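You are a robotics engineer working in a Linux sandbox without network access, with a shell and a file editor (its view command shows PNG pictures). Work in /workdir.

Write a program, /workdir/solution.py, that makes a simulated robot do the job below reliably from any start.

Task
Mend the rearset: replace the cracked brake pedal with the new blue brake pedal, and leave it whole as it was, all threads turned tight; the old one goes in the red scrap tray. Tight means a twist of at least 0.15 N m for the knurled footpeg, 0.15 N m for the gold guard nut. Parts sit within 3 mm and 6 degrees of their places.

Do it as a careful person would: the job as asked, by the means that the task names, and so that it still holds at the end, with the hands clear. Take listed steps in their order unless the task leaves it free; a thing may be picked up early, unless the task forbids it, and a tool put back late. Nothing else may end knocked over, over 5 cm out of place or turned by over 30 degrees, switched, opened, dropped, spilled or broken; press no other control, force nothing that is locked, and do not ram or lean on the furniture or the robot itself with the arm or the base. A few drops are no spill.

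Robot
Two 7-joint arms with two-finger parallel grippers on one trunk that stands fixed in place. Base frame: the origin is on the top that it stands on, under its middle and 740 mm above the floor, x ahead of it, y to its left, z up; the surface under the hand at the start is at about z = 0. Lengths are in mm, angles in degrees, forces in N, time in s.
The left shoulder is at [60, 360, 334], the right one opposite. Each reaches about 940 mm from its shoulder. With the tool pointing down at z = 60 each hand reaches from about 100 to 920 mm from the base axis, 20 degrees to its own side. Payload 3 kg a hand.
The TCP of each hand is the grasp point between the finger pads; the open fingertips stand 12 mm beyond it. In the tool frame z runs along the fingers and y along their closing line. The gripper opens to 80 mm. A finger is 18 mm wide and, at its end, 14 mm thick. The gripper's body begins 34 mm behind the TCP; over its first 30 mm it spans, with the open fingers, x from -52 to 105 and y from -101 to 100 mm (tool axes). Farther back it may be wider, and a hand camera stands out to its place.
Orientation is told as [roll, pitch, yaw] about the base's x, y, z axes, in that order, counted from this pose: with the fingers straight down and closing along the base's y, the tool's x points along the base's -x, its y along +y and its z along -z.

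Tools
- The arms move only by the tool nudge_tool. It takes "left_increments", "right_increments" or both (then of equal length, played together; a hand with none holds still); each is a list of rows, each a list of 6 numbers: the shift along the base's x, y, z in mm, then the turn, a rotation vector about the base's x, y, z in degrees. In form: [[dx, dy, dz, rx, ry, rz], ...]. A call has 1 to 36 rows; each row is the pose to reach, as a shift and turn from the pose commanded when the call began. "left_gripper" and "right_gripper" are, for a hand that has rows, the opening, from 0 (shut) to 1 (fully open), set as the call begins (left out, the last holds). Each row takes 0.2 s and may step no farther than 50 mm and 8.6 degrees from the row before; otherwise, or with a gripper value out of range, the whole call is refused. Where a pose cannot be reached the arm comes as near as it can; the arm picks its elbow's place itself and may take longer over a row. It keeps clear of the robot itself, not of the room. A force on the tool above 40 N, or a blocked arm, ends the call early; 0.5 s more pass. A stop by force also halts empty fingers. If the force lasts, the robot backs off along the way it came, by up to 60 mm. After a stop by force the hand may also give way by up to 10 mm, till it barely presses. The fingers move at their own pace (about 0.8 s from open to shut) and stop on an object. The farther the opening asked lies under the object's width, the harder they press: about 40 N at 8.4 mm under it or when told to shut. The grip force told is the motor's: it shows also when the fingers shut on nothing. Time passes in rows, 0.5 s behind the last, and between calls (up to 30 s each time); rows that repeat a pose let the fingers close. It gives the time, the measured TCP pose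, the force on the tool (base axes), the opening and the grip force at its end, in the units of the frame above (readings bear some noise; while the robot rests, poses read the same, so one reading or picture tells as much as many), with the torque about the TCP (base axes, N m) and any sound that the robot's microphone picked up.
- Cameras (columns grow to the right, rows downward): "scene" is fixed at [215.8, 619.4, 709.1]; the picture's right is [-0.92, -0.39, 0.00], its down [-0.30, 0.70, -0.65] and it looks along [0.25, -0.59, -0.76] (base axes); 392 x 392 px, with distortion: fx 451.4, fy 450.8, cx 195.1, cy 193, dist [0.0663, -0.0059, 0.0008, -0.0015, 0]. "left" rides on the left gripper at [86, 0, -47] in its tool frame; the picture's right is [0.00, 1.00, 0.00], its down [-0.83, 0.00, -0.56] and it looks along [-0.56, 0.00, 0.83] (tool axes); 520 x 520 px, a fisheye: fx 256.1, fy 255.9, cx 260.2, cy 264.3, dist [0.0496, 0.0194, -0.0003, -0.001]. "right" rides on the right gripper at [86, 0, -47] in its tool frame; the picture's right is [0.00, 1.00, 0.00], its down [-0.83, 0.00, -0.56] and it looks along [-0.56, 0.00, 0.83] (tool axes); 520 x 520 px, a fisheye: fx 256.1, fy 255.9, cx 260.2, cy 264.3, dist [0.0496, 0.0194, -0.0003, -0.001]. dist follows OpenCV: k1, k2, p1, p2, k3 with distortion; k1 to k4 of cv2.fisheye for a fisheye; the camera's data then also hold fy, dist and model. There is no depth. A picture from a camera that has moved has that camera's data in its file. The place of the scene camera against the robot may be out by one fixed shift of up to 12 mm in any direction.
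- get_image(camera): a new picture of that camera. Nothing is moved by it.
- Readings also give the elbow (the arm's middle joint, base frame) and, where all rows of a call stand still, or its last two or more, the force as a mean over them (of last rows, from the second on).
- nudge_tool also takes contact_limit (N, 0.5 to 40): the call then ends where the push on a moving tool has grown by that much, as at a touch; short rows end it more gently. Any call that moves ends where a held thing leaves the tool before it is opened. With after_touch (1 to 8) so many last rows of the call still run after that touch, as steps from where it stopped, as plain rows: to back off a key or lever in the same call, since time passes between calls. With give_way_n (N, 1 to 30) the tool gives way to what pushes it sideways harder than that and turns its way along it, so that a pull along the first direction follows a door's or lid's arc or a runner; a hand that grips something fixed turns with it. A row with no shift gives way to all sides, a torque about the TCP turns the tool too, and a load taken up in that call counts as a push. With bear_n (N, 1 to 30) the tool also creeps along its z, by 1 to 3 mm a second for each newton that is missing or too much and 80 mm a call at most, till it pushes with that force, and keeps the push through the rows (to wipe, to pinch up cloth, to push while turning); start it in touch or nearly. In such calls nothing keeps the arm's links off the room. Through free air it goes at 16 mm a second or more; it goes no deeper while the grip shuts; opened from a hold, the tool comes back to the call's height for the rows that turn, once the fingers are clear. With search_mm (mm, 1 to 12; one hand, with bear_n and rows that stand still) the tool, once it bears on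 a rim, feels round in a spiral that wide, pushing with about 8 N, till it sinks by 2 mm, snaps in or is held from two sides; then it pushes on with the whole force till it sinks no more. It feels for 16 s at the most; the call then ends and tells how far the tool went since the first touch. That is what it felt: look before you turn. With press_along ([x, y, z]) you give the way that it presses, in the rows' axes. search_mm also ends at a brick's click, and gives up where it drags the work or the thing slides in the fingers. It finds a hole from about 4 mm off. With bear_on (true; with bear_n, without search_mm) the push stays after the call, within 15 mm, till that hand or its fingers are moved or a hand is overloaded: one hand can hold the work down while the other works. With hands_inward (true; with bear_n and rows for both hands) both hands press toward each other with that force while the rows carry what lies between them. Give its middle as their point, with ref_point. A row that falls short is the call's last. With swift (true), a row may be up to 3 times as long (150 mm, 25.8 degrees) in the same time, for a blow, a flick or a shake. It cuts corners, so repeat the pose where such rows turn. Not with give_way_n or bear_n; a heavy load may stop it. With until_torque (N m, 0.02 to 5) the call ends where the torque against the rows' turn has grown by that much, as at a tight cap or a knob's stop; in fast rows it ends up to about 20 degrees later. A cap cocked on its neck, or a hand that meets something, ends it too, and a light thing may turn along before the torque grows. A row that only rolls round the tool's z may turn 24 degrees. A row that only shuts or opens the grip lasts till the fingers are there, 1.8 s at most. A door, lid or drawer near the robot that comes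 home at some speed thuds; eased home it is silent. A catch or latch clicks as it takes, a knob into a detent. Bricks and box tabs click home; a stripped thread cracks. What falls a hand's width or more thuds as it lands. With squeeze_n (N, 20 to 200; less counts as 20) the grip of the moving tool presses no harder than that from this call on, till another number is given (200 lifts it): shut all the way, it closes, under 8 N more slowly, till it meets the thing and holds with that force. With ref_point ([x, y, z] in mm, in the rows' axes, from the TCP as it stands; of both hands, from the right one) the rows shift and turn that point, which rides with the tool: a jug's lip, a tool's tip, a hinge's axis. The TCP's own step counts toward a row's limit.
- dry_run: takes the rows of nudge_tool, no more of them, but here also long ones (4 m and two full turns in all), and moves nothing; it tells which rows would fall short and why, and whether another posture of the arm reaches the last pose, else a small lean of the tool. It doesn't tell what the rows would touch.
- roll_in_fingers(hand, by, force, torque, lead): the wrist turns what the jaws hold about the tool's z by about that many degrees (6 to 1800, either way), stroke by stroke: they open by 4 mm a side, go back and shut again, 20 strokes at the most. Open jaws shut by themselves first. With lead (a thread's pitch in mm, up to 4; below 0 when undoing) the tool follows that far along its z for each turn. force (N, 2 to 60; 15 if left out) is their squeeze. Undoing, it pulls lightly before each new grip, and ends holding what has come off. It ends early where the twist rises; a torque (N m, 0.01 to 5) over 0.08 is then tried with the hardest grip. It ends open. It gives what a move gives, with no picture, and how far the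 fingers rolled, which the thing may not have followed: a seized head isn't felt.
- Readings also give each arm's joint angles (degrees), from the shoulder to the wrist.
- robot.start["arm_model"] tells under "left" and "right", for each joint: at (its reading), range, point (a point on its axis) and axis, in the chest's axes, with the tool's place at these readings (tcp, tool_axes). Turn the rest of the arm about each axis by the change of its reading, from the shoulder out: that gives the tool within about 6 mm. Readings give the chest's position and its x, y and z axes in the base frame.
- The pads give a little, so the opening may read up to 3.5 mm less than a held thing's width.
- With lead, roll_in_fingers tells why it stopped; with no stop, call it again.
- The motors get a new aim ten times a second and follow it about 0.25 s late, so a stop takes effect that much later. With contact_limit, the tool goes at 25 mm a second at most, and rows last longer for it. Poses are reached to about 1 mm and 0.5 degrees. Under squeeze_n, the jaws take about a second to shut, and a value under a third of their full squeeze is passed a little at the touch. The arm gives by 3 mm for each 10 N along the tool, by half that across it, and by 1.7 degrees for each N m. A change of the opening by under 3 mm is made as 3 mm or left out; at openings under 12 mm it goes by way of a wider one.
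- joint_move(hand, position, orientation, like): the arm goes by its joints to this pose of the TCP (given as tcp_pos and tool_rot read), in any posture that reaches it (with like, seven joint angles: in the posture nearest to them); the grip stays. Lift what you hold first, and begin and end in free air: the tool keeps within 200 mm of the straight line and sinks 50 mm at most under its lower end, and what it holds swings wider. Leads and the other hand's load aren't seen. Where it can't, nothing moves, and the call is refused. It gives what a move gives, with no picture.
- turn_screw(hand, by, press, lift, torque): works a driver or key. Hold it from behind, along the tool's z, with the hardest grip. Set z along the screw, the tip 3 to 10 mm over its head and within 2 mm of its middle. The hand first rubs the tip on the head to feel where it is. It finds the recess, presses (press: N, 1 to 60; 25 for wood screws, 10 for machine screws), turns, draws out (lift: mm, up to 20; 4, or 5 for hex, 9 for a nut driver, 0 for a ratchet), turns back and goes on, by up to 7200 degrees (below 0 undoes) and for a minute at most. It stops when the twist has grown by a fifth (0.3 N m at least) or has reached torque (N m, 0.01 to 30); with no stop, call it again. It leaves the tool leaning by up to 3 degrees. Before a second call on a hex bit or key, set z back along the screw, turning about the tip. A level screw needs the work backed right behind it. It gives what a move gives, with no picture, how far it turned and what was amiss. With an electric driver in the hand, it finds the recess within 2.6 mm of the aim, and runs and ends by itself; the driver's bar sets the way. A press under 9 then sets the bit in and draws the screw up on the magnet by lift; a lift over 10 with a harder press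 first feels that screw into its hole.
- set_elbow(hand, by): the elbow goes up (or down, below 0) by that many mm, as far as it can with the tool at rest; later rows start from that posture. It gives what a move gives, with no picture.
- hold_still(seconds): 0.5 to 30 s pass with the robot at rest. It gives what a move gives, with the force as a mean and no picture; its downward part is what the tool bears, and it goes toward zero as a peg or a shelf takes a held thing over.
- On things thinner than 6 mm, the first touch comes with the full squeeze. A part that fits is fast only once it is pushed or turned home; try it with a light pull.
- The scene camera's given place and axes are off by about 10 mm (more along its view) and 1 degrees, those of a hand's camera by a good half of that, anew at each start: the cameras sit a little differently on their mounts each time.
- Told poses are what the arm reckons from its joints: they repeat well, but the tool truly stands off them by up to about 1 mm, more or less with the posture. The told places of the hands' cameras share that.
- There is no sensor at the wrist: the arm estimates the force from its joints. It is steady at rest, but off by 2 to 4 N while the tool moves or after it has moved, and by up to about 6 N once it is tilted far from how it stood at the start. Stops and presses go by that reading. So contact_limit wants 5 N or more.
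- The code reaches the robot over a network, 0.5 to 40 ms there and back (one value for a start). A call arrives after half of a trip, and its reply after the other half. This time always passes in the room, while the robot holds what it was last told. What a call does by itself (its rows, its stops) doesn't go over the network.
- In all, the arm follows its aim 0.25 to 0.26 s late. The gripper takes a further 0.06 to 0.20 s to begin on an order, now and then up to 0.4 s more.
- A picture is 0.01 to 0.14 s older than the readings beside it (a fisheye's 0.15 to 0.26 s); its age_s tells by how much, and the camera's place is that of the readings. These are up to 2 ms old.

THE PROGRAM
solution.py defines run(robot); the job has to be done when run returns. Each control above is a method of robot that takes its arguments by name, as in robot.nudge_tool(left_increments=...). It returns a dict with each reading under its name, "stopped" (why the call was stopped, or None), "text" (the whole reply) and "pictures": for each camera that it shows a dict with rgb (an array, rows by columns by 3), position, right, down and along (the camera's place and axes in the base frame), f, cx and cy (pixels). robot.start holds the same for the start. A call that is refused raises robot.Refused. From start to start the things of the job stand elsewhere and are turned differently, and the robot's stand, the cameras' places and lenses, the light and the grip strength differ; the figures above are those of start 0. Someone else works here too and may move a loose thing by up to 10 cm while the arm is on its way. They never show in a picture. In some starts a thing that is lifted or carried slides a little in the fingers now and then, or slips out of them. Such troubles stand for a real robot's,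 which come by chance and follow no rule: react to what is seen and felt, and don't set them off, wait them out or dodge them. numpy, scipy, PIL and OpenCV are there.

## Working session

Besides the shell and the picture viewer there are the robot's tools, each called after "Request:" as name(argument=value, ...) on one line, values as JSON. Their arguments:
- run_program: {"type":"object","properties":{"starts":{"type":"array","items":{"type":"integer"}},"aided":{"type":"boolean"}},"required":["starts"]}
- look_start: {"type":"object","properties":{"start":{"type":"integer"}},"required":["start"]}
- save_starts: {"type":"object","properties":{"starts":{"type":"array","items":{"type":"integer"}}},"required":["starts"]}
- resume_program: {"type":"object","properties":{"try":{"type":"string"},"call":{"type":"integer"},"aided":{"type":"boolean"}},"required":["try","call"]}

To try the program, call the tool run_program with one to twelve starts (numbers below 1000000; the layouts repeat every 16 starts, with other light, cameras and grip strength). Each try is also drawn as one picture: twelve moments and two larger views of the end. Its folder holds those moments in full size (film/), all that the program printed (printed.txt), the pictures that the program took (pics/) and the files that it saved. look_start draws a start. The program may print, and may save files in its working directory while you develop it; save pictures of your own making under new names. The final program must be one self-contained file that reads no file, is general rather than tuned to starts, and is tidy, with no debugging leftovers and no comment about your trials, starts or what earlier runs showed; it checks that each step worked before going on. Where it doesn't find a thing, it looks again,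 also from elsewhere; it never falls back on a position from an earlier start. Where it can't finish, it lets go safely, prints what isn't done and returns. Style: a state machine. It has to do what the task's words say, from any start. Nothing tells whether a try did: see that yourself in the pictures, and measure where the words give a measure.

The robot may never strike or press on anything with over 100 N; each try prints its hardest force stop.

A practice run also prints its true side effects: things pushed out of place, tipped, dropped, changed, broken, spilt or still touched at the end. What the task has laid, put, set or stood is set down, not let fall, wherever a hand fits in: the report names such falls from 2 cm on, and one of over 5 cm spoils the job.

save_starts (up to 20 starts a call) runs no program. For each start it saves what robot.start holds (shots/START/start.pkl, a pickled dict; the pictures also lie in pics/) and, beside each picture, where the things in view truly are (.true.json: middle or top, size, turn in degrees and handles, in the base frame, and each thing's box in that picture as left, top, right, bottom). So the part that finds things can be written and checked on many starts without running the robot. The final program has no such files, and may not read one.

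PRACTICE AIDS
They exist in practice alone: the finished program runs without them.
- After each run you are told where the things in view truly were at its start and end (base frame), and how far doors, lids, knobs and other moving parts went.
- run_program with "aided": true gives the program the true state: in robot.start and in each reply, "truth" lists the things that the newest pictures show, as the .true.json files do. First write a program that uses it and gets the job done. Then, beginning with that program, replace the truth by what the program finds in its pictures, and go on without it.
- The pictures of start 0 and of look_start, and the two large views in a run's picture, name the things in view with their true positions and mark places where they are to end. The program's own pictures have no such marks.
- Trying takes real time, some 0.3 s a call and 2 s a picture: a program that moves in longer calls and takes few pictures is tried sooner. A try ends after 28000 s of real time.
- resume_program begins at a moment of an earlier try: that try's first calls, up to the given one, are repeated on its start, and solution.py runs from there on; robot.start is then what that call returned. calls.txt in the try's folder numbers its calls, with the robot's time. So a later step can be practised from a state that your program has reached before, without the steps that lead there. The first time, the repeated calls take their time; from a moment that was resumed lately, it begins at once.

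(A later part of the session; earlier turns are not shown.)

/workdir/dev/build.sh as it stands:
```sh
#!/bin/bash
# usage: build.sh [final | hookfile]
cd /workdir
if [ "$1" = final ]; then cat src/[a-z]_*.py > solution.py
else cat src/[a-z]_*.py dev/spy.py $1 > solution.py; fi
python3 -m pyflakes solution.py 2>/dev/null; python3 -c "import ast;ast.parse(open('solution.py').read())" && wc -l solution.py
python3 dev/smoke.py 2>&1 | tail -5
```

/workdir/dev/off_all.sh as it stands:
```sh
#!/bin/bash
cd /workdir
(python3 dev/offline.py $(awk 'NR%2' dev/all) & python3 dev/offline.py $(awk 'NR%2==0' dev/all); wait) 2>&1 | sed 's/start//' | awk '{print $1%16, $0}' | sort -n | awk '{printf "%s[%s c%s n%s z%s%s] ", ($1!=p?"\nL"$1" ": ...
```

```bash
cd /workdir && sed -n 1,330p src/f_job.py
```

```text
# ---------------------------------------------------------------------------- the job

class State(enum.Enum):
    SURVEY = enum.auto()
    PLAN = enum.auto()
    SIGHT = enum.auto()
    GRASP = enum.auto()
    UNSCREW = enum.auto()
    LIFT = enum.auto()
    CARRY = enum.auto()
    LAY = enum.auto()
    MOUNT = enum.auto()
    TIGHTEN = enum.auto()
    RELEASE = enum.auto()
    VERIFY = enum.auto()
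    INSPECT = enum.auto()
    SEARCH = enum.auto()
    SHOVE = enum.auto()
    RECOVER = enum.auto()
    GIVE_UP = enum.auto()
    DONE = enum.auto()


class Job:
    """The state machine. Each state is a method of the same name that returns the next state.

    An errand is a part and the place that it has to get to. PLAN starts each one; SEARCH and
    RECOVER lead back to PLAN after a mishap.
    """
    ATTEMPTS = 60
    LIMITS = 320, 640, math.inf  # the costs up to which a hold is roomy, tight, or a last resort

    def __init__(self, robot):
        self.mishaps = Trouble, robot.Refused
        self.arms = [Arm(robot, "right"), Arm(robot, "left")]
        self.footpeg = Footpeg("footpeg", Pose.at(z=47))
        self.nuts = [Nut(f"guard nut {i + 1}", Pose.at(x, y, 59)) for i, (x, y) in enumerate(STUDS)]
        self.old, self.new = Pedal("cracked pedal", "rust"), Pedal("blue pedal", "blue")
        kept = [self.footpeg, *self.nuts, Guard("heel guard", Pose.at(-64, 3, 54))]
        self.parts = kept + [self.old, self.new]
        self.errands = ([(part, "table") for part in kept] + [(self.old, "tray"), (self.new, "jig")]
                        + [(part, "jig") for part in reversed(kept)])
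        self.jig = self.tray = self.bench = None
        self.arm = self.part = self.grip = self.goal = self.bound_for = None
        self.target, self.aside = Pose.at(), False
        self.attempts, self.failures, self.shifted = 0, [], set()

    def run(self):
        state = State.SURVEY
        while state is not State.DONE:
            if state in (State.PLAN, State.RECOVER):
                self.attempts += 1
                state = state if self.attempts <= self.ATTEMPTS else State.GIVE_UP
            try:
                state = getattr(self, state.name.lower())()
            except self.mishaps as trouble:
                print(f"{state.name.lower()}: {trouble}")
                state = State.RECOVER

    # ------------------------------------------------------------------------ getting about

    def lying_parts(self, without=None):
        return [part for part in self.parts if part is not without and part.place not in ("hand", "lost")]

    def loose_parts(self, without):
        return [part for part in self.lying_parts(without) if part.place in ("table", "astray")]

    def bodies(self, without=None):
        return ([(ROBOT_BODY, Pose.at()), (JIG_BODY, self.jig), (TRAY_BODY, self.tray)]
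                + [(part.body, part.pose) for part in self.lying_parts(without)])

    def take_arm(self, arm):
        for other in self.arms:
            other.untangle()
            if other is not arm:
                other.rest()
        self.arm = arm

    def hand_points(self, pose):
        """The underside of the working hand at pose and of its load, with room for a lost part to stand below."""
        points = [self.arm.palm_points(pose), finger_points(self.arm.opening)]
        points += [self.grip.hand.inverse()(part.corners) for part in self.parts if part.place == "hand"]
        return pose.shifted(z=-sum(part.height for part in self.parts if part.place == "lost"))(np.vstack(points))

    def travel(self, pose):
        """Up to the least height that clears all on the way, across, and down to pose.

        The hand turns as it goes, or at the start, at the end or in mid-table, whichever lets it stay lowest.
        """
        self.bench.set(self.bodies())
        arm, self.target = self.arm, pose
        start, end = arm.here, arm.aim(pose)
        stations = [[arm.aim(arm.within_reach(Pose.at(*point[:3], yaw=yaw))) for yaw in (start[5], end[5])]
                    for point in (start, end, (260, 0, 0), (340, 0, 0))]
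        options = []
        for way in ([end], *([*turn, end] for turn in stations)):
            aims = [start, *arm.through(way, 15)]
            hands = [(aim[2], self.hand_points(Pose.at(*aim))) for aim in aims]
            strained = sum(arm.strain(Pose.at(*aim)) == math.inf for aim in aims)
            tight, roomy = (np.array([z + self.bench.rise_needed(points, level) for z, points in hands]) for level in (0, 1))
            height = max(min(roomy.max(), tight.max() + 60) + 10 + 10 * min(4, len(self.failures)), start[2], end[2])
            if (tight < [arm.ceiling(aim) for aim in aims]).all():
                options.append((max(height, roomy.max()) + 10 * (len(way) + strained),
                                [np.r_[aim[:2], height, aim[3:]] for aim in [start, *way]] + [end]))
        if not options:
            raise OutOfReach("there is no clear way")
        for aim in min(options, key=first)[1]:
            if np.linalg.norm(arm.capped(aim) - arm.here) > 2:
                arm.go(aim)

    def withdraw(self):
        """Lets go, and lifts the open fingers clear."""
        arm = self.arm
        if arm.opening < self.grip.width + 8:
            arm.jaws(self.grip.width + JAW_ROOM)
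        arm.go(arm.at_height(arm.here[2] + 45), step=15)
        arm.untangle()

    def holding(self):
        return abs(self.arm.opening - self.grip.width) < 3.5

    def check_hold(self):
        if not self.holding():
            raise Trouble(f"the {self.part.name} has left the fingers")

    def stroke_start(self, rise, way):
        """The hand's pose for the next stroke, when the part stands this far up its thread."""
        part = self.part
        height = part.grips[0].hand.p[2] + np.clip(rise, part.hover, part.thread)
        return self.arm.stroke_start(self.seat(part, self.arm)([0, 0, height]), way)

    def turn(self, way, rise, most, **options):
        """Works the thread stroke by stroke, for so many turns at most. Returns what stopped it, and the turns made."""
        arm, part, turns = self.arm, self.part, 0
        for stroke in range(math.ceil(most * 360 / arm.STROKE)):
            if stroke or not self.holding():
                arm.wind_back(self.stroke_start(rise - way * turns * part.pitch, way))
            stop, turned = arm.roll(way * min(arm.STROKE, most * 360), part.pitch, **options)
            turns += turned
            if "nothing" in stop:
                part.place = "lost"
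            if stop:
                return stop, turns
        return "", turns

    # ------------------------------------------------------------------------ planning

    def leave_unfinished(self):
        """Notes that the part is on the jig, but due to be taken off again."""
        self.part.place, self.part.pose = "jig", self.seat(self.part, self.arm)
        self.put_straight(self.part)

    def put_straight(self, part):
        """Makes it the next errand to stand part on free table."""
        part.place = "astray" if part.place == "table" else part.place
        if self.errands[:1] != [(part, "table")]:
            self.errands.insert(0, (part, "table"))
        return State.PLAN

    @staticmethod
    def seat(part, arm):
        return arm.jig * part.seat

    def failures_near(self, pose):
        return [(arm, hand) for arm, hand in self.failures if np.linalg.norm(hand.p[:2] - pose.p[:2]) < 50]

    def ease(self, part, place, arm, grip, hand):
        """The cost of holding part at place with the hand at this pose; infinite where that can't be."""
        cost = sum(300 * ramp(np.linalg.norm(pose.R - hand.R), 1, 0) for other, pose in self.failures_near(hand) if other is arm)
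        if part.pitch and place == "jig":
            hand = arm.twisted(hand.p, 0)
            cost += 4 * max(0, 420 - arm.polar(hand.p)[0])
        cost += arm.strain(hand)
        if cost == math.inf or self.bench.rise_needed(palm := hand(arm.palm_points(hand))) > 0:
            return math.inf
        if place in ("jig", "tray"):
            return cost
        return cost + self.bench.squeeze(palm) + self.bench.squeeze(hand(grip.fingers))

    def spots(self, part, stance, near):
        """Costs and poses on bare table for part: near, but out of the way of what is to come."""
        x, y = np.meshgrid(self.bench.XS[::4], self.bench.YS[::4])
        places = np.c_[x.ravel(), y.ravel()]
        places = places[(self.bench.room_at(places) > 30) & (places[:, 0] > 150)]
        hurdles = self.bench.grown(self.bench.clutter, 80)[self.bench.cells(np.linspace(near[:2], places, 12))]
        cost = np.linalg.norm(places - near[:2], axis=1) + 2 * np.maximum(0, hurdles.max(0) - 80)
        if stance.tilt > 30:
            cost += 10 * np.maximum(0, 120 - self.bench.room_at(places))
        busy = [(np.zeros(2), 230), (self.jig([-20, 30, 0]), 1.4 * part.gap), *((arm.shoulder, 300) for arm in self.arms)]
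        busy += [(self.tray([0, y, 0]), part.gap) for y in (-40, 40)]
        busy += [(point, max(part.gap, other.gap)) for other in self.loose_parts(part) for point in other.handles()]
        for point, gap in busy:
            short = np.maximum(0, gap - np.linalg.norm(places - point[:2], axis=1))
            cost += short * (3 + short / 15)
        stances = headings(stance.shifted(*-stance(part.grips[0].hand.p)[:2]), 15)
        room = np.array([self.bench.room_at(places[:, None] + turned(part.corners[::2])[:, :2]).min(1) for turned in stances])
        cost = cost + np.where(room > 22, 0, 1500 - 40 * room)
        return [(cost[i, j], stances[i].shifted(*places[j])) for i, j in np.argwhere(room > 9)]

    def goals(self, part, place, arm, grip, hand):
        if place == "table":
            return self.spots(part, grip.stance, hand.p)
        if place == "tray":
            stances = [stance.shifted(*-stance(part.middle)[:2]) for stance in (grip.stance, part.resting(grip.hand.inverse()))]
            return [(abs(x) + 4 * stance(part.middle)[2], self.tray * Pose.at(x, 0, TRAY_FLOOR, yaw=yaw - stance.yaw) * stance)
                    for x in (0, -15, 15) for yaw in (90, -90) for stance in stances]
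        seat = self.seat(part, arm)
        return [(0, Pose.at(*seat.p, yaw=arm.stroke_start(seat.p, 1).yaw - grip.hand.yaw) if part.pitch else seat)]

    def goal_for(self, part, place, arm, grip, hand, onward=None, limit=math.inf):
        """The cost and the pose at place to which this hold best brings part.

        For a stopover, onward is the place that has to be open from there, by a hold well within the limit.
        """
        best = math.inf, None
        for cost, goal in sorted(self.goals(part, place, arm, grip, hand), key=first):
            if cost >= best[0]:
                break
            end = goal * grip.hand
            ease = self.ease(part, place, arm, grip, end)
            cost += ease + 0.15 * abs(arm.twist(end) - arm.twist(hand))
            if cost < best[0] and (not onward or (ease < limit and self.hold_for(part, goal, "table", onward, limit / 2))):
                best = cost, goal
        return best

    def hold_for(self, part, pose, origin, place, limit, stopover=False):
        """The arm and grip that best bring part from pose to place, or to a stopover on its way; None if none can."""
        grips, spare_grips = part.grips_at(pose)
        if stopover or (place == "tray" and origin != "jig"):
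            grips = grips + spare_grips
        holds = []
        for arm, grip in itertools.product(self.arms, [grip for grip in grips if grip.cost < limit]):
            hand = pose * grip.hand
            change = 0.1 * abs(wrap(hand.yaw - arm.here[5])) if arm is self.arm else 60
            holds.append((self.ease(part, origin, arm, grip, hand) + grip.cost + change, arm, grip, hand))
        place, onward = ("table", place) if stopover else (place, None)
        least, best = math.inf, None
        for cost, arm, grip, hand in sorted(holds, key=first)[:48]:
            if cost >= min(limit, least) or (best and place == "table"):
                break
            if stopover or origin != place:
                cost += self.goal_for(part, place, arm, grip, hand, onward, limit)[0]
            if cost < least:
                least, best = cost, (arm, grip)
        return best

    def pushes(self, part):
        """Cost, arm, and first and last pose of each straight push that brings part nearer to open table."""
        corners = part.pose(part.corners)
        middle, tip = part.pose(part.middle), Grip(Pose.at(), -JAW_ROOM)
        for heading, length in itertools.product(headings(step=20), (30, 60, 90)):
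            way = heading([1, 0, 0])
            ahead, across, _ = heading.inverse()(corners - middle).T
            start = np.r_[(middle + way * (ahead[np.abs(across) < 15].min() - 20))[:2], part.lowest(part.pose) + 20]
            gain = self.bench.crowding(middle) - self.bench.crowding(middle + length * way)
            swept = np.vstack([corners + step * way for step in range(15, length + 1, 15)])
            if gain <= 0 or (self.bench.heights[self.bench.cells(swept)] > swept[:, 2] + 4).any():
                continue
            for arm, lean in itertools.product(self.arms, LEANS[::2]):
                for hand in headings(Pose.at(pitch=lean), 20):
                    ends = hand.shifted(*start), hand.shifted(*start + (length + 8) * way)
                    cost = max(self.ease(part, "table", arm, tip, pose) for pose in ends)
                    if cost < math.inf:
                        yield cost + 2 * abs(lean) - 30 * gain, arm, *ends

    # ------------------------------------------------------------------------ finding

    def look_from(self, pose):
        """A picture from pose, or from as near to it as the hand safely gets."""
        pose = self.arm.within_reach(pose)
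        self.bench.set(self.bodies())
        with contextlib.suppress(OutOfReach):
            self.travel(pose.shifted(z=max(0, self.bench.rise_needed(self.hand_points(pose)) + 10)))
        return self.arm.look()

    def look_down_on(self, point):
        return self.look_from(Pose.at(*point[:2], 270, yaw=self.arm.here[5]) * Pose.at(40))

    def overviews(self, arms):
        """Pictures of the whole table from high up, taken as they are asked for; each attempt has its own viewpoints."""
        off = 20 * (self.attempts % 3)
        for arm, (x, y, z, yaw) in itertools.product(arms, ((300, 0, 330, 0), (345, -245, 310, -45), (330, 50, 310, -180))):
            self.take_arm(arm)
            aim = arm.aim(arm.within_reach(Pose.at(x + off, (y + off) * arm.side, z, yaw=yaw * arm.side)))
            height = max(z, arm.here[2])
            arm.go(arm.at_height(height))
            arm.go(np.r_[aim[:2], height, aim[3:]])
            arm.go(aim)
            yield arm.look()

    def single_out(self, part, view):
        """The view without the other parts, some of which have the same colour."""
        for other in self.lying_parts(without=part):
            view.ignore(other.shape, other.pose)
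        return view

    @staticmethod
    def find_anywhere(name, shape, views):
        for view in views:
            pose = find(view, shape, headings(), (290, 0), 420, cell=3.5)
            if pose:
                return pose
        raise Trouble(f"the {name} is not to be seen")

    def find_tray(self):
        arm = self.arm
        self.tray = self.find_anywhere("tray", TRAY, itertools.chain([self.look_down_on(self.tray.p)], self.overviews([arm])))

    def in_tray(self, part, pose):
        corners = self.tray.inverse()(pose(part.corners))
        return (np.abs(corners[:, :2]) < [72, 112]).all() and corners[:, 2].min() < TRAY_FLOOR + 6

    def locate(self, part, hand):
        """The pose of part, which should stand on the table under hand, from close by; None if it isn't there."""
        view = self.look_from(Pose.at(*hand.p[:2], part.height + 55, yaw=hand.yaw) * Pose.at(45))
        stances = [Pose.at(yaw=part.pose.yaw)] if part.pitch else headings()
        return find(self.single_out(part, view), part.shape, stances, part.pose.p, 35, part.cell)

    def out_of_place(self, parts):
        """Those of the parts that a look at the jig doesn't show in their seats."""
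        view = self.look_from(self.arm.twisted(self.jig([0, 10, 180]), 0) * Pose.at(20))
        amiss = []
        for part in parts:
            seat = self.seat(part, self.arm)
            pose, agreement = fit([view], part.shape, seat, LEVEL[:2], reaches=(4, 2, 2))
            if agreement < 0.15 or np.linalg.norm(pose.p - seat.p) > 3:
                amiss.append(part)
        return amiss

    def clues(self, part):
```

```bash
cd /workdir && sed -n 330,640p src/f_job.py
```

```text
    def clues(self, part):
        """Poses that part may have: where it was last, then what looks most like it in one wide view after another."""
        def untried(points):
            apart = np.linalg.norm(points[..., None, :] - np.array([pose.p[:2] for pose in tried]), axis=-1)
            return (apart.min(-1) > 40) & (points[..., 0] > 50) & (self.bench.clutter[self.bench.cells(points)] < 30)

        tried = [part.pose]
        yield part.pose
        arms = sorted(self.arms, key=lambda arm: arm is not self.arm)
        for view in itertools.chain([self.look_down_on(part.pose.p)], self.overviews(arms)):
            self.single_out(part, view)
            score, pose = max((match([view], shape, stances, (290, 0), 420, 2.5, untried)
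                               for shape, stances in part.rests), key=first)
            if score > 0.3:
                tried.append(pose)
                yield pose

    def examine(self, part, clue):
        """Looks at a clue from two sides. Returns the pose of part, or None."""
        point = clue(part.middle)
        above = Pose.at(*point)
        self.take_arm(min(self.arms, key=lambda arm: np.linalg.norm(arm.within_reach(above).p - point)
                          + 40 * (arm is not self.arm)))
        self.bench.set(self.bodies())
        point[2] = self.bench.padded[-1][self.bench.cells(point)] + part.height + 65
        views = [self.single_out(part, self.look_from(self.arm.twisted(point, twist) * Pose.at(30)))
                 for twist in sorted((-55, 55), key=lambda twist: abs(twist - self.arm.twist(self.arm.pose)))]
        return recognise(views, part, clue.p, self.bench)

    def place_of(self, part, pose):
        """The old pedal is laid anew even where it has fallen into the tray, unless that keeps failing."""
        off = self.seat(part, self.arm).inverse() * pose
        if (np.linalg.norm(off.p[:2]) < 3 and abs(off.p[2]) < part.thread + 4 and off.tilt < 8
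                and (part.pitch or abs(off.yaw) < 6)):
            return "jig"
        if part is self.old and self.in_tray(part, pose) and len(self.failures) > 4:
            return "tray"
        return "table" if pose.tilt < 4 and abs(pose.p[2]) < 2 else "astray"

    # ------------------------------------------------------------------------ states

    def survey(self):
        """Calibrates each hand's camera on the jig, finds the things and maps the table."""
        for arm in self.arms:
            arm.go(arm.at_height(arm.HIGH))
        views = []
        for arm in self.arms:
            arm.mount = Pose.at()
            own = list(self.overviews([arm]))
            _, rough = max((match([view], [PLATE] + FITTED_NUTS, headings(step=5), (260, 0), 260, cell=4)
                            for view in own), key=first)
            arm.mount, self.jig, _ = calibrate(own, arm.mount, rough)
            for part in self.parts:
                part.pose = self.jig * part.seat
            self.tray = self.find_anywhere("tray", TRAY, own + views)
            self.new.pose, self.new.place = self.find_anywhere("blue pedal", self.new.shape, own + views), "table"
            self.bench = Bench(own + views, self.bodies())
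            for twist, ahead in ((-135, 20), (-45, 45), (45, 0), (135, 30))[::arm.side]:
                own.append(self.look_from(arm.twisted(self.jig([-15, 22, 160]), twist) * Pose.at(ahead)))
            arm.mount, arm.jig, agreement = calibrate(own, arm.mount, self.jig)
            if agreement < 0.5:
                raise Trouble(f"the {arm.name} camera's pictures don't fit the jig")
            views += own
        self.jig = self.arm.jig
        self.bench = Bench(views, self.bodies())
        return State.PLAN

    def plan(self):
        """Picks the next errand, and the arm and grip for it: a roomy hold if there is one, by a stopover if need be."""
        while self.errands and self.errands[0][0].place == self.errands[0][1]:
            self.errands.pop(0)
        if not self.errands:
            return State.INSPECT
        part, place = self.errands[0]
        self.part = part
        if part.place == "lost":
            return State.SEARCH
        self.bench.set(self.bodies(without=part))
        crowding = [other for other in self.loose_parts(part) if other.crowds(part) and other not in self.shifted]
        for limit, self.aside in itertools.product(self.LIMITS, (False, True)):
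            if crowding and limit == math.inf:
                self.shifted |= {part, crowding[0]}
                return self.put_straight(crowding[0])
            hold = self.hold_for(part, part.pose, part.place, place, limit, self.aside)
            if hold:
                arm, self.grip = hold
                self.take_arm(arm)
                return State.SIGHT
        if part.place == "jig":
            raise Trouble(f"no hand can bring the {part.name} to the {place}")
        return State.SHOVE

    def sight(self):
        """Looks at the loose things of the errand just before they are needed, as they may have been moved."""
        part, place = self.errands[0]
        if place == "tray":
            self.find_tray()
        if part.place != "table":
            return State.GRASP
        pose = self.locate(part, part.pose * self.grip.hand)
        if not pose:
            return State.SEARCH
        change, part.pose = part.pose.inverse() * pose, pose
        return State.PLAN if np.linalg.norm(change.p) > 8 or abs(change.yaw) > 8 else State.GRASP

    def grasp(self):
        arm, part, grip = self.arm, self.part, self.grip
        threaded = part.pitch and part.place == "jig"
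        if part.place == "jig":
            part.pose = self.seat(part, arm)
        hand = self.stroke_start(0, -1) if threaded else part.pose * grip.hand
        arm.jaws(grip.width + (TURNING_ROOM if threaded else JAW_ROOM))
        self.travel(hand.shifted(z=40))
        if arm.lower(hand, 8, 0, limit=9) and arm.here[2] > hand.p[2] + 4:
            raise Trouble(f"the fingers met something above the {part.name}")
        met = part.pose.inverse() * arm.pose
        arm.jaws(0)
        if not self.holding():
            part.place = "lost"
            raise Trouble(f"the jaws shut to {arm.opening} mm on the {part.name}")
        if part.pose.tilt < 30:
            self.grip = Grip(part.settled(grip.hand, met), grip.width, grip.stance)
        return State.UNSCREW if threaded else State.LIFT

    def unscrew(self):
        arm, part = self.arm, self.part
        lead = part.pitch * arm.STROKE / 360
        for rise in np.arange(lead, part.thread + 4 * part.pitch, lead):
            self.check_hold()
            height = arm.here[2] - part.seat.p[2]
            if arm.undo():
                self.grip = Grip(Pose.at(z=height - part.thread + lead / 2), self.grip.width)
                return State.LIFT
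            arm.jaws(self.grip.width + TURNING_ROOM)
            arm.wind_back(self.stroke_start(rise, -1))
            arm.jaws(0)
        raise Trouble(f"the {part.name} doesn't come off")

    def lift(self):
        arm, part, start = self.arm, self.part, self.arm.here
        clear = arm.at_height(max(start[2] + 12, self.grip.hand.p[2] + 75 if part.place == "jig" else 0))
        origin, part.place = part.place, "hand"
        stuck = all(arm.feel(clear, 4, limit=15) for _ in range(2))
        self.check_hold()
        if stuck:
            arm.feel(start, 2, limit=35)
            part.place = origin
            raise Trouble(f"the {part.name} is stuck")
        return State.CARRY

    def carry(self):
        """Brings the part over its place, or over a spot on the table where it is to be set aside."""
        arm, part, place = self.arm, self.part, self.errands[0][1]
        self.bench.set(self.bodies())
        choices = [(place,), *(("table", place, limit) for limit in self.LIMITS), ("table",)]
        for self.bound_for, *onward in choices[self.aside:]:
            _, self.goal = self.goal_for(part, self.bound_for, arm, self.grip, arm.pose, *onward)
            if self.goal:
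                break
        else:
            raise Trouble(f"there is no place for the {part.name}")
        above = part.entry + 22 - self.goal.p[2] if self.bound_for == "jig" else 32
        self.travel((self.goal * self.grip.hand).shifted(z=above))
        self.check_hold()
        return State.MOUNT if self.bound_for == "jig" else State.LAY

    def lay(self):
        """Sets the part down by touch; one that hangs askew in the fingers is pressed flat."""
        arm, part, hand = self.arm, self.part, self.goal * self.grip.hand
        touched = arm.lower(hand, 6, 10) or arm.feel(arm.at_height(0), 1.1)
        if arm.here[2] > hand.p[2] + 3:
            arm.feel(arm.aim(hand), 1.0, limit=10)
        self.check_hold()
        if not touched or (arm.here[2] > hand.p[2] + 12 and not self.aside):
            raise Trouble(f"the {part.name} doesn't come down on the {self.bound_for}")
        return State.RELEASE

    def mount(self):
        """Lowers the part over its studs until it bears on its seat or on its thread.

        A threaded part that stops short has missed its stud or slid down in the fingers; feeling sideways tells which.
        """
        arm, part = self.arm, self.part
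        depth = part.entry - self.goal.p[2] - part.thread
        for x, y, yaw in part.probes:
            hand = self.goal * Pose.at(x, y, part.thread, yaw=yaw) * self.grip.hand
            touched = arm.lower(hand, depth + 4, 4)
            if not part.pitch and 1.5 < arm.here[2] - hand.p[2] < 10:
                arm.feel(arm.at_height(hand.p[2] - 4), 1.0, limit=12)
            self.check_hold()
            if touched and (arm.here[2] < hand.p[2] + 2.5 or (part.pitch and arm.feel_for_hole())):
                return State.TIGHTEN if part.pitch else State.RELEASE
            if arm.feel(arm.at_height(hand.p[2] + depth + 22), 2, limit=20) and self.holding():
                self.leave_unfinished()
                raise Trouble(f"the {part.name} is caught on its stud")
        raise Trouble(f"the {part.name} doesn't go over its stud")

    def tighten(self):
        """Turns the part home; where the fingers only slip round it there, they back it off and take a new run."""
        part = self.part
        self.leave_unfinished()
        stop, turns = self.turn(1, part.thread, part.thread / part.pitch + 1, torque=part.torque)
        for torque in (part.torque, part.torque - 0.02, part.torque - 0.04):
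            stop = stop or self.turn(-1, 0, 0.35)[0] or self.turn(1, 0, 1, torque=torque)[0]
        if "torque asked" not in stop or turns < part.thread / part.pitch - 1.5:
            raise Trouble(f"the {part.name} is not tight after {turns:.1f} turns. {stop}")
        self.errands.pop(0)
        return State.RELEASE

    def release(self):
        part = self.part
        part.place = self.bound_for
        part.pose = self.seat(part, self.arm) if part.place == "jig" else self.goal
        self.withdraw()
        return State.VERIFY if part is self.new or part.place != "jig" else State.PLAN

    def verify(self):
        """Checks that the part has come to lie where it should."""
        part = self.part
        if part.place == "jig":
            return State.SEARCH if self.out_of_place([part]) else State.PLAN
        if part.place == "tray":
            self.find_tray()
            return State.PLAN if self.in_tray(part, part.pose) else State.SEARCH
        pose = part.pose.tilt < 1 and self.locate(part, Pose.at(*part.pose.p, yaw=self.arm.here[5]))
        if not pose:
            return State.SEARCH
        part.pose = pose
        return State.PLAN

    def inspect(self):
        """A last look at the rearset; then the hands go clear."""
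        for part in self.out_of_place([self.new, self.footpeg, *self.nuts]):
            print(f"The {part.name} is not to be seen in its place.")
        self.arm.rest()
        return State.DONE

    def search(self):
        """Finds a part that isn't where it was. One that doesn't stand properly is first put on the table.

        A find at which the hand has failed again and again may be a look-alike, so the search then goes on.
        """
        part, pose = self.part, None
        part.place = "lost"
        for clue in self.clues(part):
            pose = self.examine(part, clue) or pose
            if pose and len(self.failures_near(pose)) % 3 < 2:
                break
        if not pose:
            raise Trouble(f"the {part.name} is not to be seen")
        part.place = self.place_of(part, pose)
        part.pose = Pose.at(*pose.p[:2], yaw=pose.yaw) if part.place == "table" else pose
        amiss = (part.place == "astray" and part is not self.old) or (part.place == "jig" and part.pitch)
        return self.put_straight(part) if amiss else State.PLAN

    def shove(self):
        """Pushes a part that no grip can get at with the side of the shut fingers."""
        push = min(self.pushes(self.part), key=first, default=None)
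        if not push:
            raise Trouble(f"no hand can get at the {self.part.name}")
        _, arm, start, end = push
        self.take_arm(arm)
        arm.jaws(0)
        self.travel(start.shifted(z=40))
        if arm.lower(start, 8, 6):
            arm.go(arm.at_height(arm.here[2] + 3))
        arm.feel(np.r_[end.p[:2], arm.here[2:]], 4, limit=10)
        arm.go(arm.at_height(arm.here[2] + 45), step=15)
        return State.SEARCH

    def recover(self):
        """Sets aside what is still held, so as to take it anew; else gets the hand clear."""
        arm, part = self.arm, self.part
        if not self.grip:
            return State.SURVEY
        if part.place == "hand":
            arm.jaws(0)
        if part.place == "hand" and not self.holding():
            below = arm.pose * self.grip.hand.inverse()
            part.place, part.pose = "lost", Pose.at(*below.p[:2], yaw=below.yaw)
        else:
            self.failures.append((arm, self.target))
        if part.place == "hand":
            self.aside = True
            return State.CARRY
        with contextlib.suppress(*self.mishaps):
            self.withdraw()
        return State.SEARCH if part.place == "astray" else State.PLAN

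    def give_up(self):
        """Sets down what is held, gets the hands clear and tells what is left to do."""
        if self.part and self.part.place == "hand" and self.holding():
            self.aside = True
            with contextlib.suppress(*self.mishaps):
                self.carry()
            with contextlib.suppress(*self.mishaps):
                self.arm.feel(self.arm.at_height(0), 1.5)
                self.withdraw()
        for arm in self.arms:
            with contextlib.suppress(*self.mishaps):
                arm.jaws(45)
                arm.rest()
        print("Not done:", ", ".join(f"{part.name} to the {place}" for part, place in self.errands) or "the last look")
        return State.DONE


def run(robot):
    Job(robot).run()
```

```bash
cd /workdir && dev/build.sh && time dev/off_all.sh
```

```text
1557 solution.py
smoke ok
 L0 [3s c22 n10 z142] [3s c10 n10 z139]  L1 [4s c7 n11 z173] [4s c7 n11 z173] [4s c7 n11 z173]  L2 [4s c19 n10 z139] [4s c19 n10 z139] [4s c19 n10 z139]  L3 [4s c17 n10 z139] [4s c17 n10 z139]  L4 [3s c9 n10 z142] [4s c9 n10 z142]  L5 [4s c16 n11 z279] [4s c16 n11 z256] [4s c16 n11 z256]  L6 [4s c21 n10 z142] [4s c15 n10 z142]  L7 [4s c6 n10 z189] [4s c6 n10 z189]  L8 [3s c15 n10 z139] [4s c15 n10 z139]  L9 [6s c12 n11 z256] [5s c19 n11 z256]  L10 [4s c4 n11 z142]  L11 [4s c14 n10 z216]  L12 [4s c18 n11 z139] [4s c18 n11 z139]  L13 [3s c10 n10 z202] [3s c10 n10 z202]  L14 [4s c-1 n10 z216] [4s c-1 n10 z142]  L15 [4s c17 n10 z139] 
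real	1m16.403s
user	2m21.247s
sys	0m1.002s
```

```bash
cd /workdir && time python3 dev/e2e.py 1 100 $(cat dev/all16) 2>&1 | tail -20; dev/build.sh final; cp -r src /tmp/src_028
```

```text
L14 FAIL 8s 7 <shove: no hand can get at heel guard>x11 <Not done: heel guard to jig, guard nut 2>
15 of 16
1482 solution.py
smoke ok
real	1m22.000s
user	1m21.059s
sys	0m0.315s
```

```bash
cd /workdir && cat dev/e2e.py; cat dev/all16 | tr '\n' ' '
```

```text
"""Whole state machine, kinematics only; one loose thing is moved by up to 10 cm."""
__name__='x'
exec(open('/workdir/dev/offline.py').read())
import warnings,collections; warnings.simplefilter('ignore')
seed=int(sys.argv[1]); far=float(sys.argv[2]); find0=find; find=lambda v,*a,**k: v.pose if isinstance(v,Part) else find0(v,*a,**k)
import builtins; ims=[]; okc=0
for n,run in enumerate(sys.argv[3:]):
    rng=np.random.default_rng(seed*100+n); f,job=setup(run); out=[]; t0=time.time()
    job.new.pose=job.new.pose.moved(np.r_[rng.normal(0,2,2),0,0,0,rng.normal(0,1)]); extra=[(job.new.body,job.new.pose,(0,200,255))]
    print=lambda *a: out.append('<%s>'%' '.join(map(str,a)).replace('the ','')[:40])
    for a in job.arms: a.look=lambda: None
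    job.single_out=lambda part,view: part
    job.find_tray=lambda: job.look_down_on(job.tray.p)
    def uns():
        a=job.arm; a.go(a.aim(a.twisted(a.here[:3]+[0,0,8],110))); job.grip=Grip(Pose.at(z=job.part.grips[0].hand.p[2]),job.grip.width); return State.LIFT
    def down():
        a=job.arm; a.go(a.aim(job.goal*job.grip.hand)); out.append(a.name[0].upper()+job.part.name[:2]+'>'+job.bound_for[:2]+'%.0f'%max(p[2] for p in f.paths[-40:]))
        if job.bound_for!='jig': extra.append((job.part.body,job.goal,(255,60,60)))
        return State.RELEASE
    victim=[job.parts[rng.choice([0,1,2,3,5,5,5])]]; sight=job.sight; shove=job.shove
    def sight2():
        p=job.part
        if victim and p is victim[0] and p.place=='table' and far:
            victim.pop(); job.bench.set(job.bodies(without=p))
            for _ in range(200):
                q=p.pose.shifted(*Pose.at(yaw=rng.uniform(0,360))([rng.uniform(40,far),0,0]))
                if job.bench.room[job.bench.cells(q(p.corners))].min()>8: p.pose=q; break
            out.append('MOVED'); extra.append((p.body,p.pose,(255,0,255))); return State.PLAN
        return sight()
    def shove2():
        push=min(job.pushes(job.part),key=first,default=None); shove(); out.append('SHOVE')
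        d=push[3].p-push[2].p; job.part.pose=job.part.pose.shifted(*d*(1-8/np.linalg.norm(d))); return State.SEARCH
    def search():
        job.part.place='table'; return State.PLAN
    job.unscrew=uns; job.out_of_place=lambda parts: []; job.inspect=lambda: State.DONE; job.lay=job.mount=down; job.sight=sight2; job.search=search; job.shove=shove2; job.ATTEMPTS=30; job.survey=lambda: State.PLAN
    job.run(); ok=not job.errands; okc+=ok
    odd=[k+('x%d'%v if v>1 else '') for k,v in collections.Counter(o for o in out if o[0] in '<S').items()]
    if odd or time.time()-t0>15: builtins.print('L%d'%(int(run[9:])%16),'OK' if ok else 'FAIL','%.0fs'%(time.time()-t0),sum('>' in o[1:5] for o in out),' '.join(odd),flush=True)
    if not ok: ims.append(picture(job,f,extra))
builtins.print(okc,'of',n+1)
if ims: sheet(ims,3,'/tmp/e2e_%d.png'%seed)
017_start15 017_start26 017_start4 017_start8 019_start32 019_start33 019_start34 019_start35 019_start37 019_start38 019_start39 019_start41 019_start43 019_start44 019_start45 019_start46 
```

View /tmp/e2e_1.png

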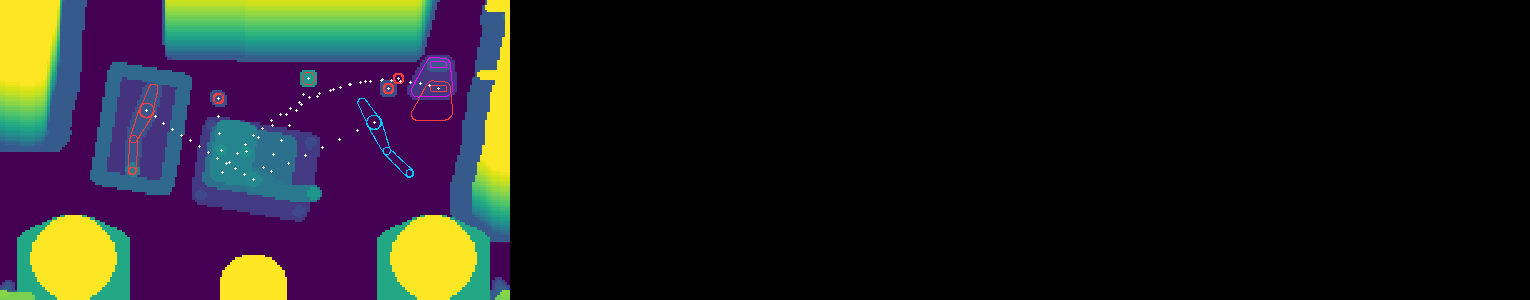

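```bash
cd /workdir && cat dev/offline.py
```

```text
exec(open('/workdir/dev/lib.py').read())
class Fake:
    class Refused(Exception): pass
    def __init__(s):
        s.h={'left':np.array([300.,0,330,0,0,0]),'right':np.array([430.,-620,430,0,0,-35])}; s.op={'left':80,'right':80}; s.start=s.reply(); s.paths=[]; s.t=0; s.state=''
    def reply(s,stop=None):
        r={'stopped':stop}
        for n,h in s.h.items():
            side=1 if n=='left' else -1; az=math.degrees(math.atan2(h[1]-360*side,h[0]-60))
            r[n+'_tcp_pos']=h[:3].tolist(); r[n+'_tool_rot']=[h[3],h[4],wrap(h[5])]; r[n+'_joint angles']=[0]*6+[(h[5]-az)*side]; r[n+'_opening']=s.op[n]; r[n+'_force']=[0,0,0]
        return r
    def hold_still(s,**k): return s.reply()
    def dry_run(s,**k): return {'text':'every row is in reach'}
    def nudge_tool(s,**k):
        n='left' if 'left_increments' in k else 'right'; o=Pose.at(*s.h[n]); prev=np.zeros(6)
        assert len(k[n+'_increments'])<=36
        for row in k[n+'_increments']:
            row=np.array(row); assert np.linalg.norm(row[:3]-prev[:3])<=50 and np.linalg.norm(row[3:]-prev[3:])<=8.6; prev=row
            p=o.moved(row); s.h[n]=np.r_[p.p,p.angles[:2],s.h[n][5]+wrap(p.yaw-s.h[n][5])]; s.t+=.2
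            if s.job.part and s.job.part.place=='hand': s.paths.append(s.h[n].copy())
            pts=np.vstack([s.job.hand_points(p),p(disc(0,0,60,0,175,step=20).level(175))])
            for t in s.things:
                q=Pose.at(*t['centre'][:2],yaw=t['yaw']).inverse()(pts); sx,sy,sz=t['size']
                top=sz*np.clip(0.5+q[:,1]/sy+0.08,0,1) if 'leaflet' in t['name'] else t['centre'][2]+sz/2
                d=np.max([abs(q[:,0])-sx/2,abs(q[:,1])-sy/2,(q[:,2]-top)*(.6 if 'leaflet' in t['name'] else 1)],0).min()
                if d<min(s.clear.values(),default=999): s.worst=(t['name'][-12:],t['centre'],t['size'],t['yaw'],s.state,s.job.part.name,s.h[n].round().tolist())
                s.clear[t['name'][-5:]]=min(s.clear.get(t['name'][-5:],999),round(d))
        s.t+=.5
        if n+'_gripper' in k: s.op[n]=k[n+'_gripper']*80 or s.job.grip.width
        return s.reply()
def setup(run):
    f=Fake(); job=f.job=Job(f); c=cal(run); M=[m for m in metas(run) if m['state']=='survey']
    views=[mview(run,m,c[m['cam']][0]) for m in M]
    for a in job.arms: a.mount,a.jig=c[a.name]
    job.jig=c['left'][1]; job.arm=job.arms[1]; job.arms[0].resting=True
    for p in job.parts: p.pose=UP(M[-1]['poses'][p.name][0]); p.place=M[-1]['poses'][p.name][1]
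    job.tray=job.find_anywhere('tray',TRAY,views[7:]); job.bench=Bench(views,job.bodies())
    f.things=list({(t['name'],tuple(t['centre'])):t for m in M for t in m['truth'] or [] if 'centre' in t and any(k in t['name'] for k in('pan','leaflet','awning'))}.values()); f.clear={}
    return f,job
def picture(job,f,extra):
    job.bench.set(job.bodies()); h=job.bench.padded[0]
    im=cv2.applyColorMap(np.uint8(np.clip(np.sqrt(h/280)*255,0,255)),cv2.COLORMAP_VIRIDIS)[...,::-1]
    im=cv2.resize(im,None,fx=2.5,fy=2.5,interpolation=cv2.INTER_NEAREST).copy()
    px=lambda p:np.int32(np.round((np.asarray(p)[...,:2]-[-100,-850])/2+1))
    for body,pose,col in extra:
        for pr in body: cv2.polylines(im,[px(pose(pr.level(0)))],True,col,1)
    for p in f.paths: cv2.circle(im,tuple(px(p).tolist()),1,(255,255,255),-1)
    return im[170:680,40:340].transpose(1,0,2)[::-1,::-1]
if __name__=='__main__':
    ims=[]; find0=find; find=lambda v,*a,**k: v.pose if isinstance(v,Part) else find0(v,*a,**k)
    for run in sys.argv[1:]:
        f,job=setup(run); extra=[(job.new.body,job.new.pose,(0,200,255))]; out=[]; t0=time.time()
        for a in job.arms: a.look=lambda: None
        job.single_out=lambda part,view: part
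        job.find_tray=lambda: job.look_down_on(job.tray.p)
        def uns():
            a=job.arm; a.go(a.aim(a.twisted(a.here[:3]+[0,0,8],30))); job.grip=Grip(Pose.at(z=job.part.grips[0].hand.p[2]),job.grip.width); return State.LIFT
        job.unscrew=uns
        job.out_of_place=lambda parts: []
        job.inspect=lambda: State.DONE
        def down():
            a=job.arm; a.go(a.aim(job.goal*job.grip.hand)); hs=[p[2] for p in f.paths[n0[0]:]]
            out.append('%s:%s>%s r%.0f/%.0f tw%.0f/%.0f z%.0f'%(a.name[0].upper(),job.part.name[:2]+job.part.name[-1],job.bound_for[:2],r0[0],a.polar(a.here)[0],r0[1],a.twist(a.pose),max(hs)))
            if job.bound_for!='jig': extra.append((job.part.body,job.goal,(255,60,60)))
            return State.RELEASE
        n0=[0]; r0=[0,0]; lift=job.lift
        def lift2():
            n0[0]=len(f.paths); r0[:]=job.arm.polar(job.arm.here)[0],job.arm.twist(job.arm.pose); return lift()
        job.lift=lift2; job.lay=job.mount=down
        state=State.PLAN
        try:
            while state is not State.DONE: f.state=state.name; state=getattr(job,state.name.lower())()
        except Trouble as e: out.append('TROUBLE %s'%e)
        print(run[4:],'%.0fs %.0f'%(time.time()-t0,f.t),min(f.clear.values()),len(out),max(int(o.split(' z')[-1]) for o in out if ' z' in o),(f.worst,' | '.join(out)) if len(sys.argv)<6 else out[-1]*('TROUBLE' in out[-1])); ims.append(picture(job,f,extra))
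    sheet(ims,3)
```

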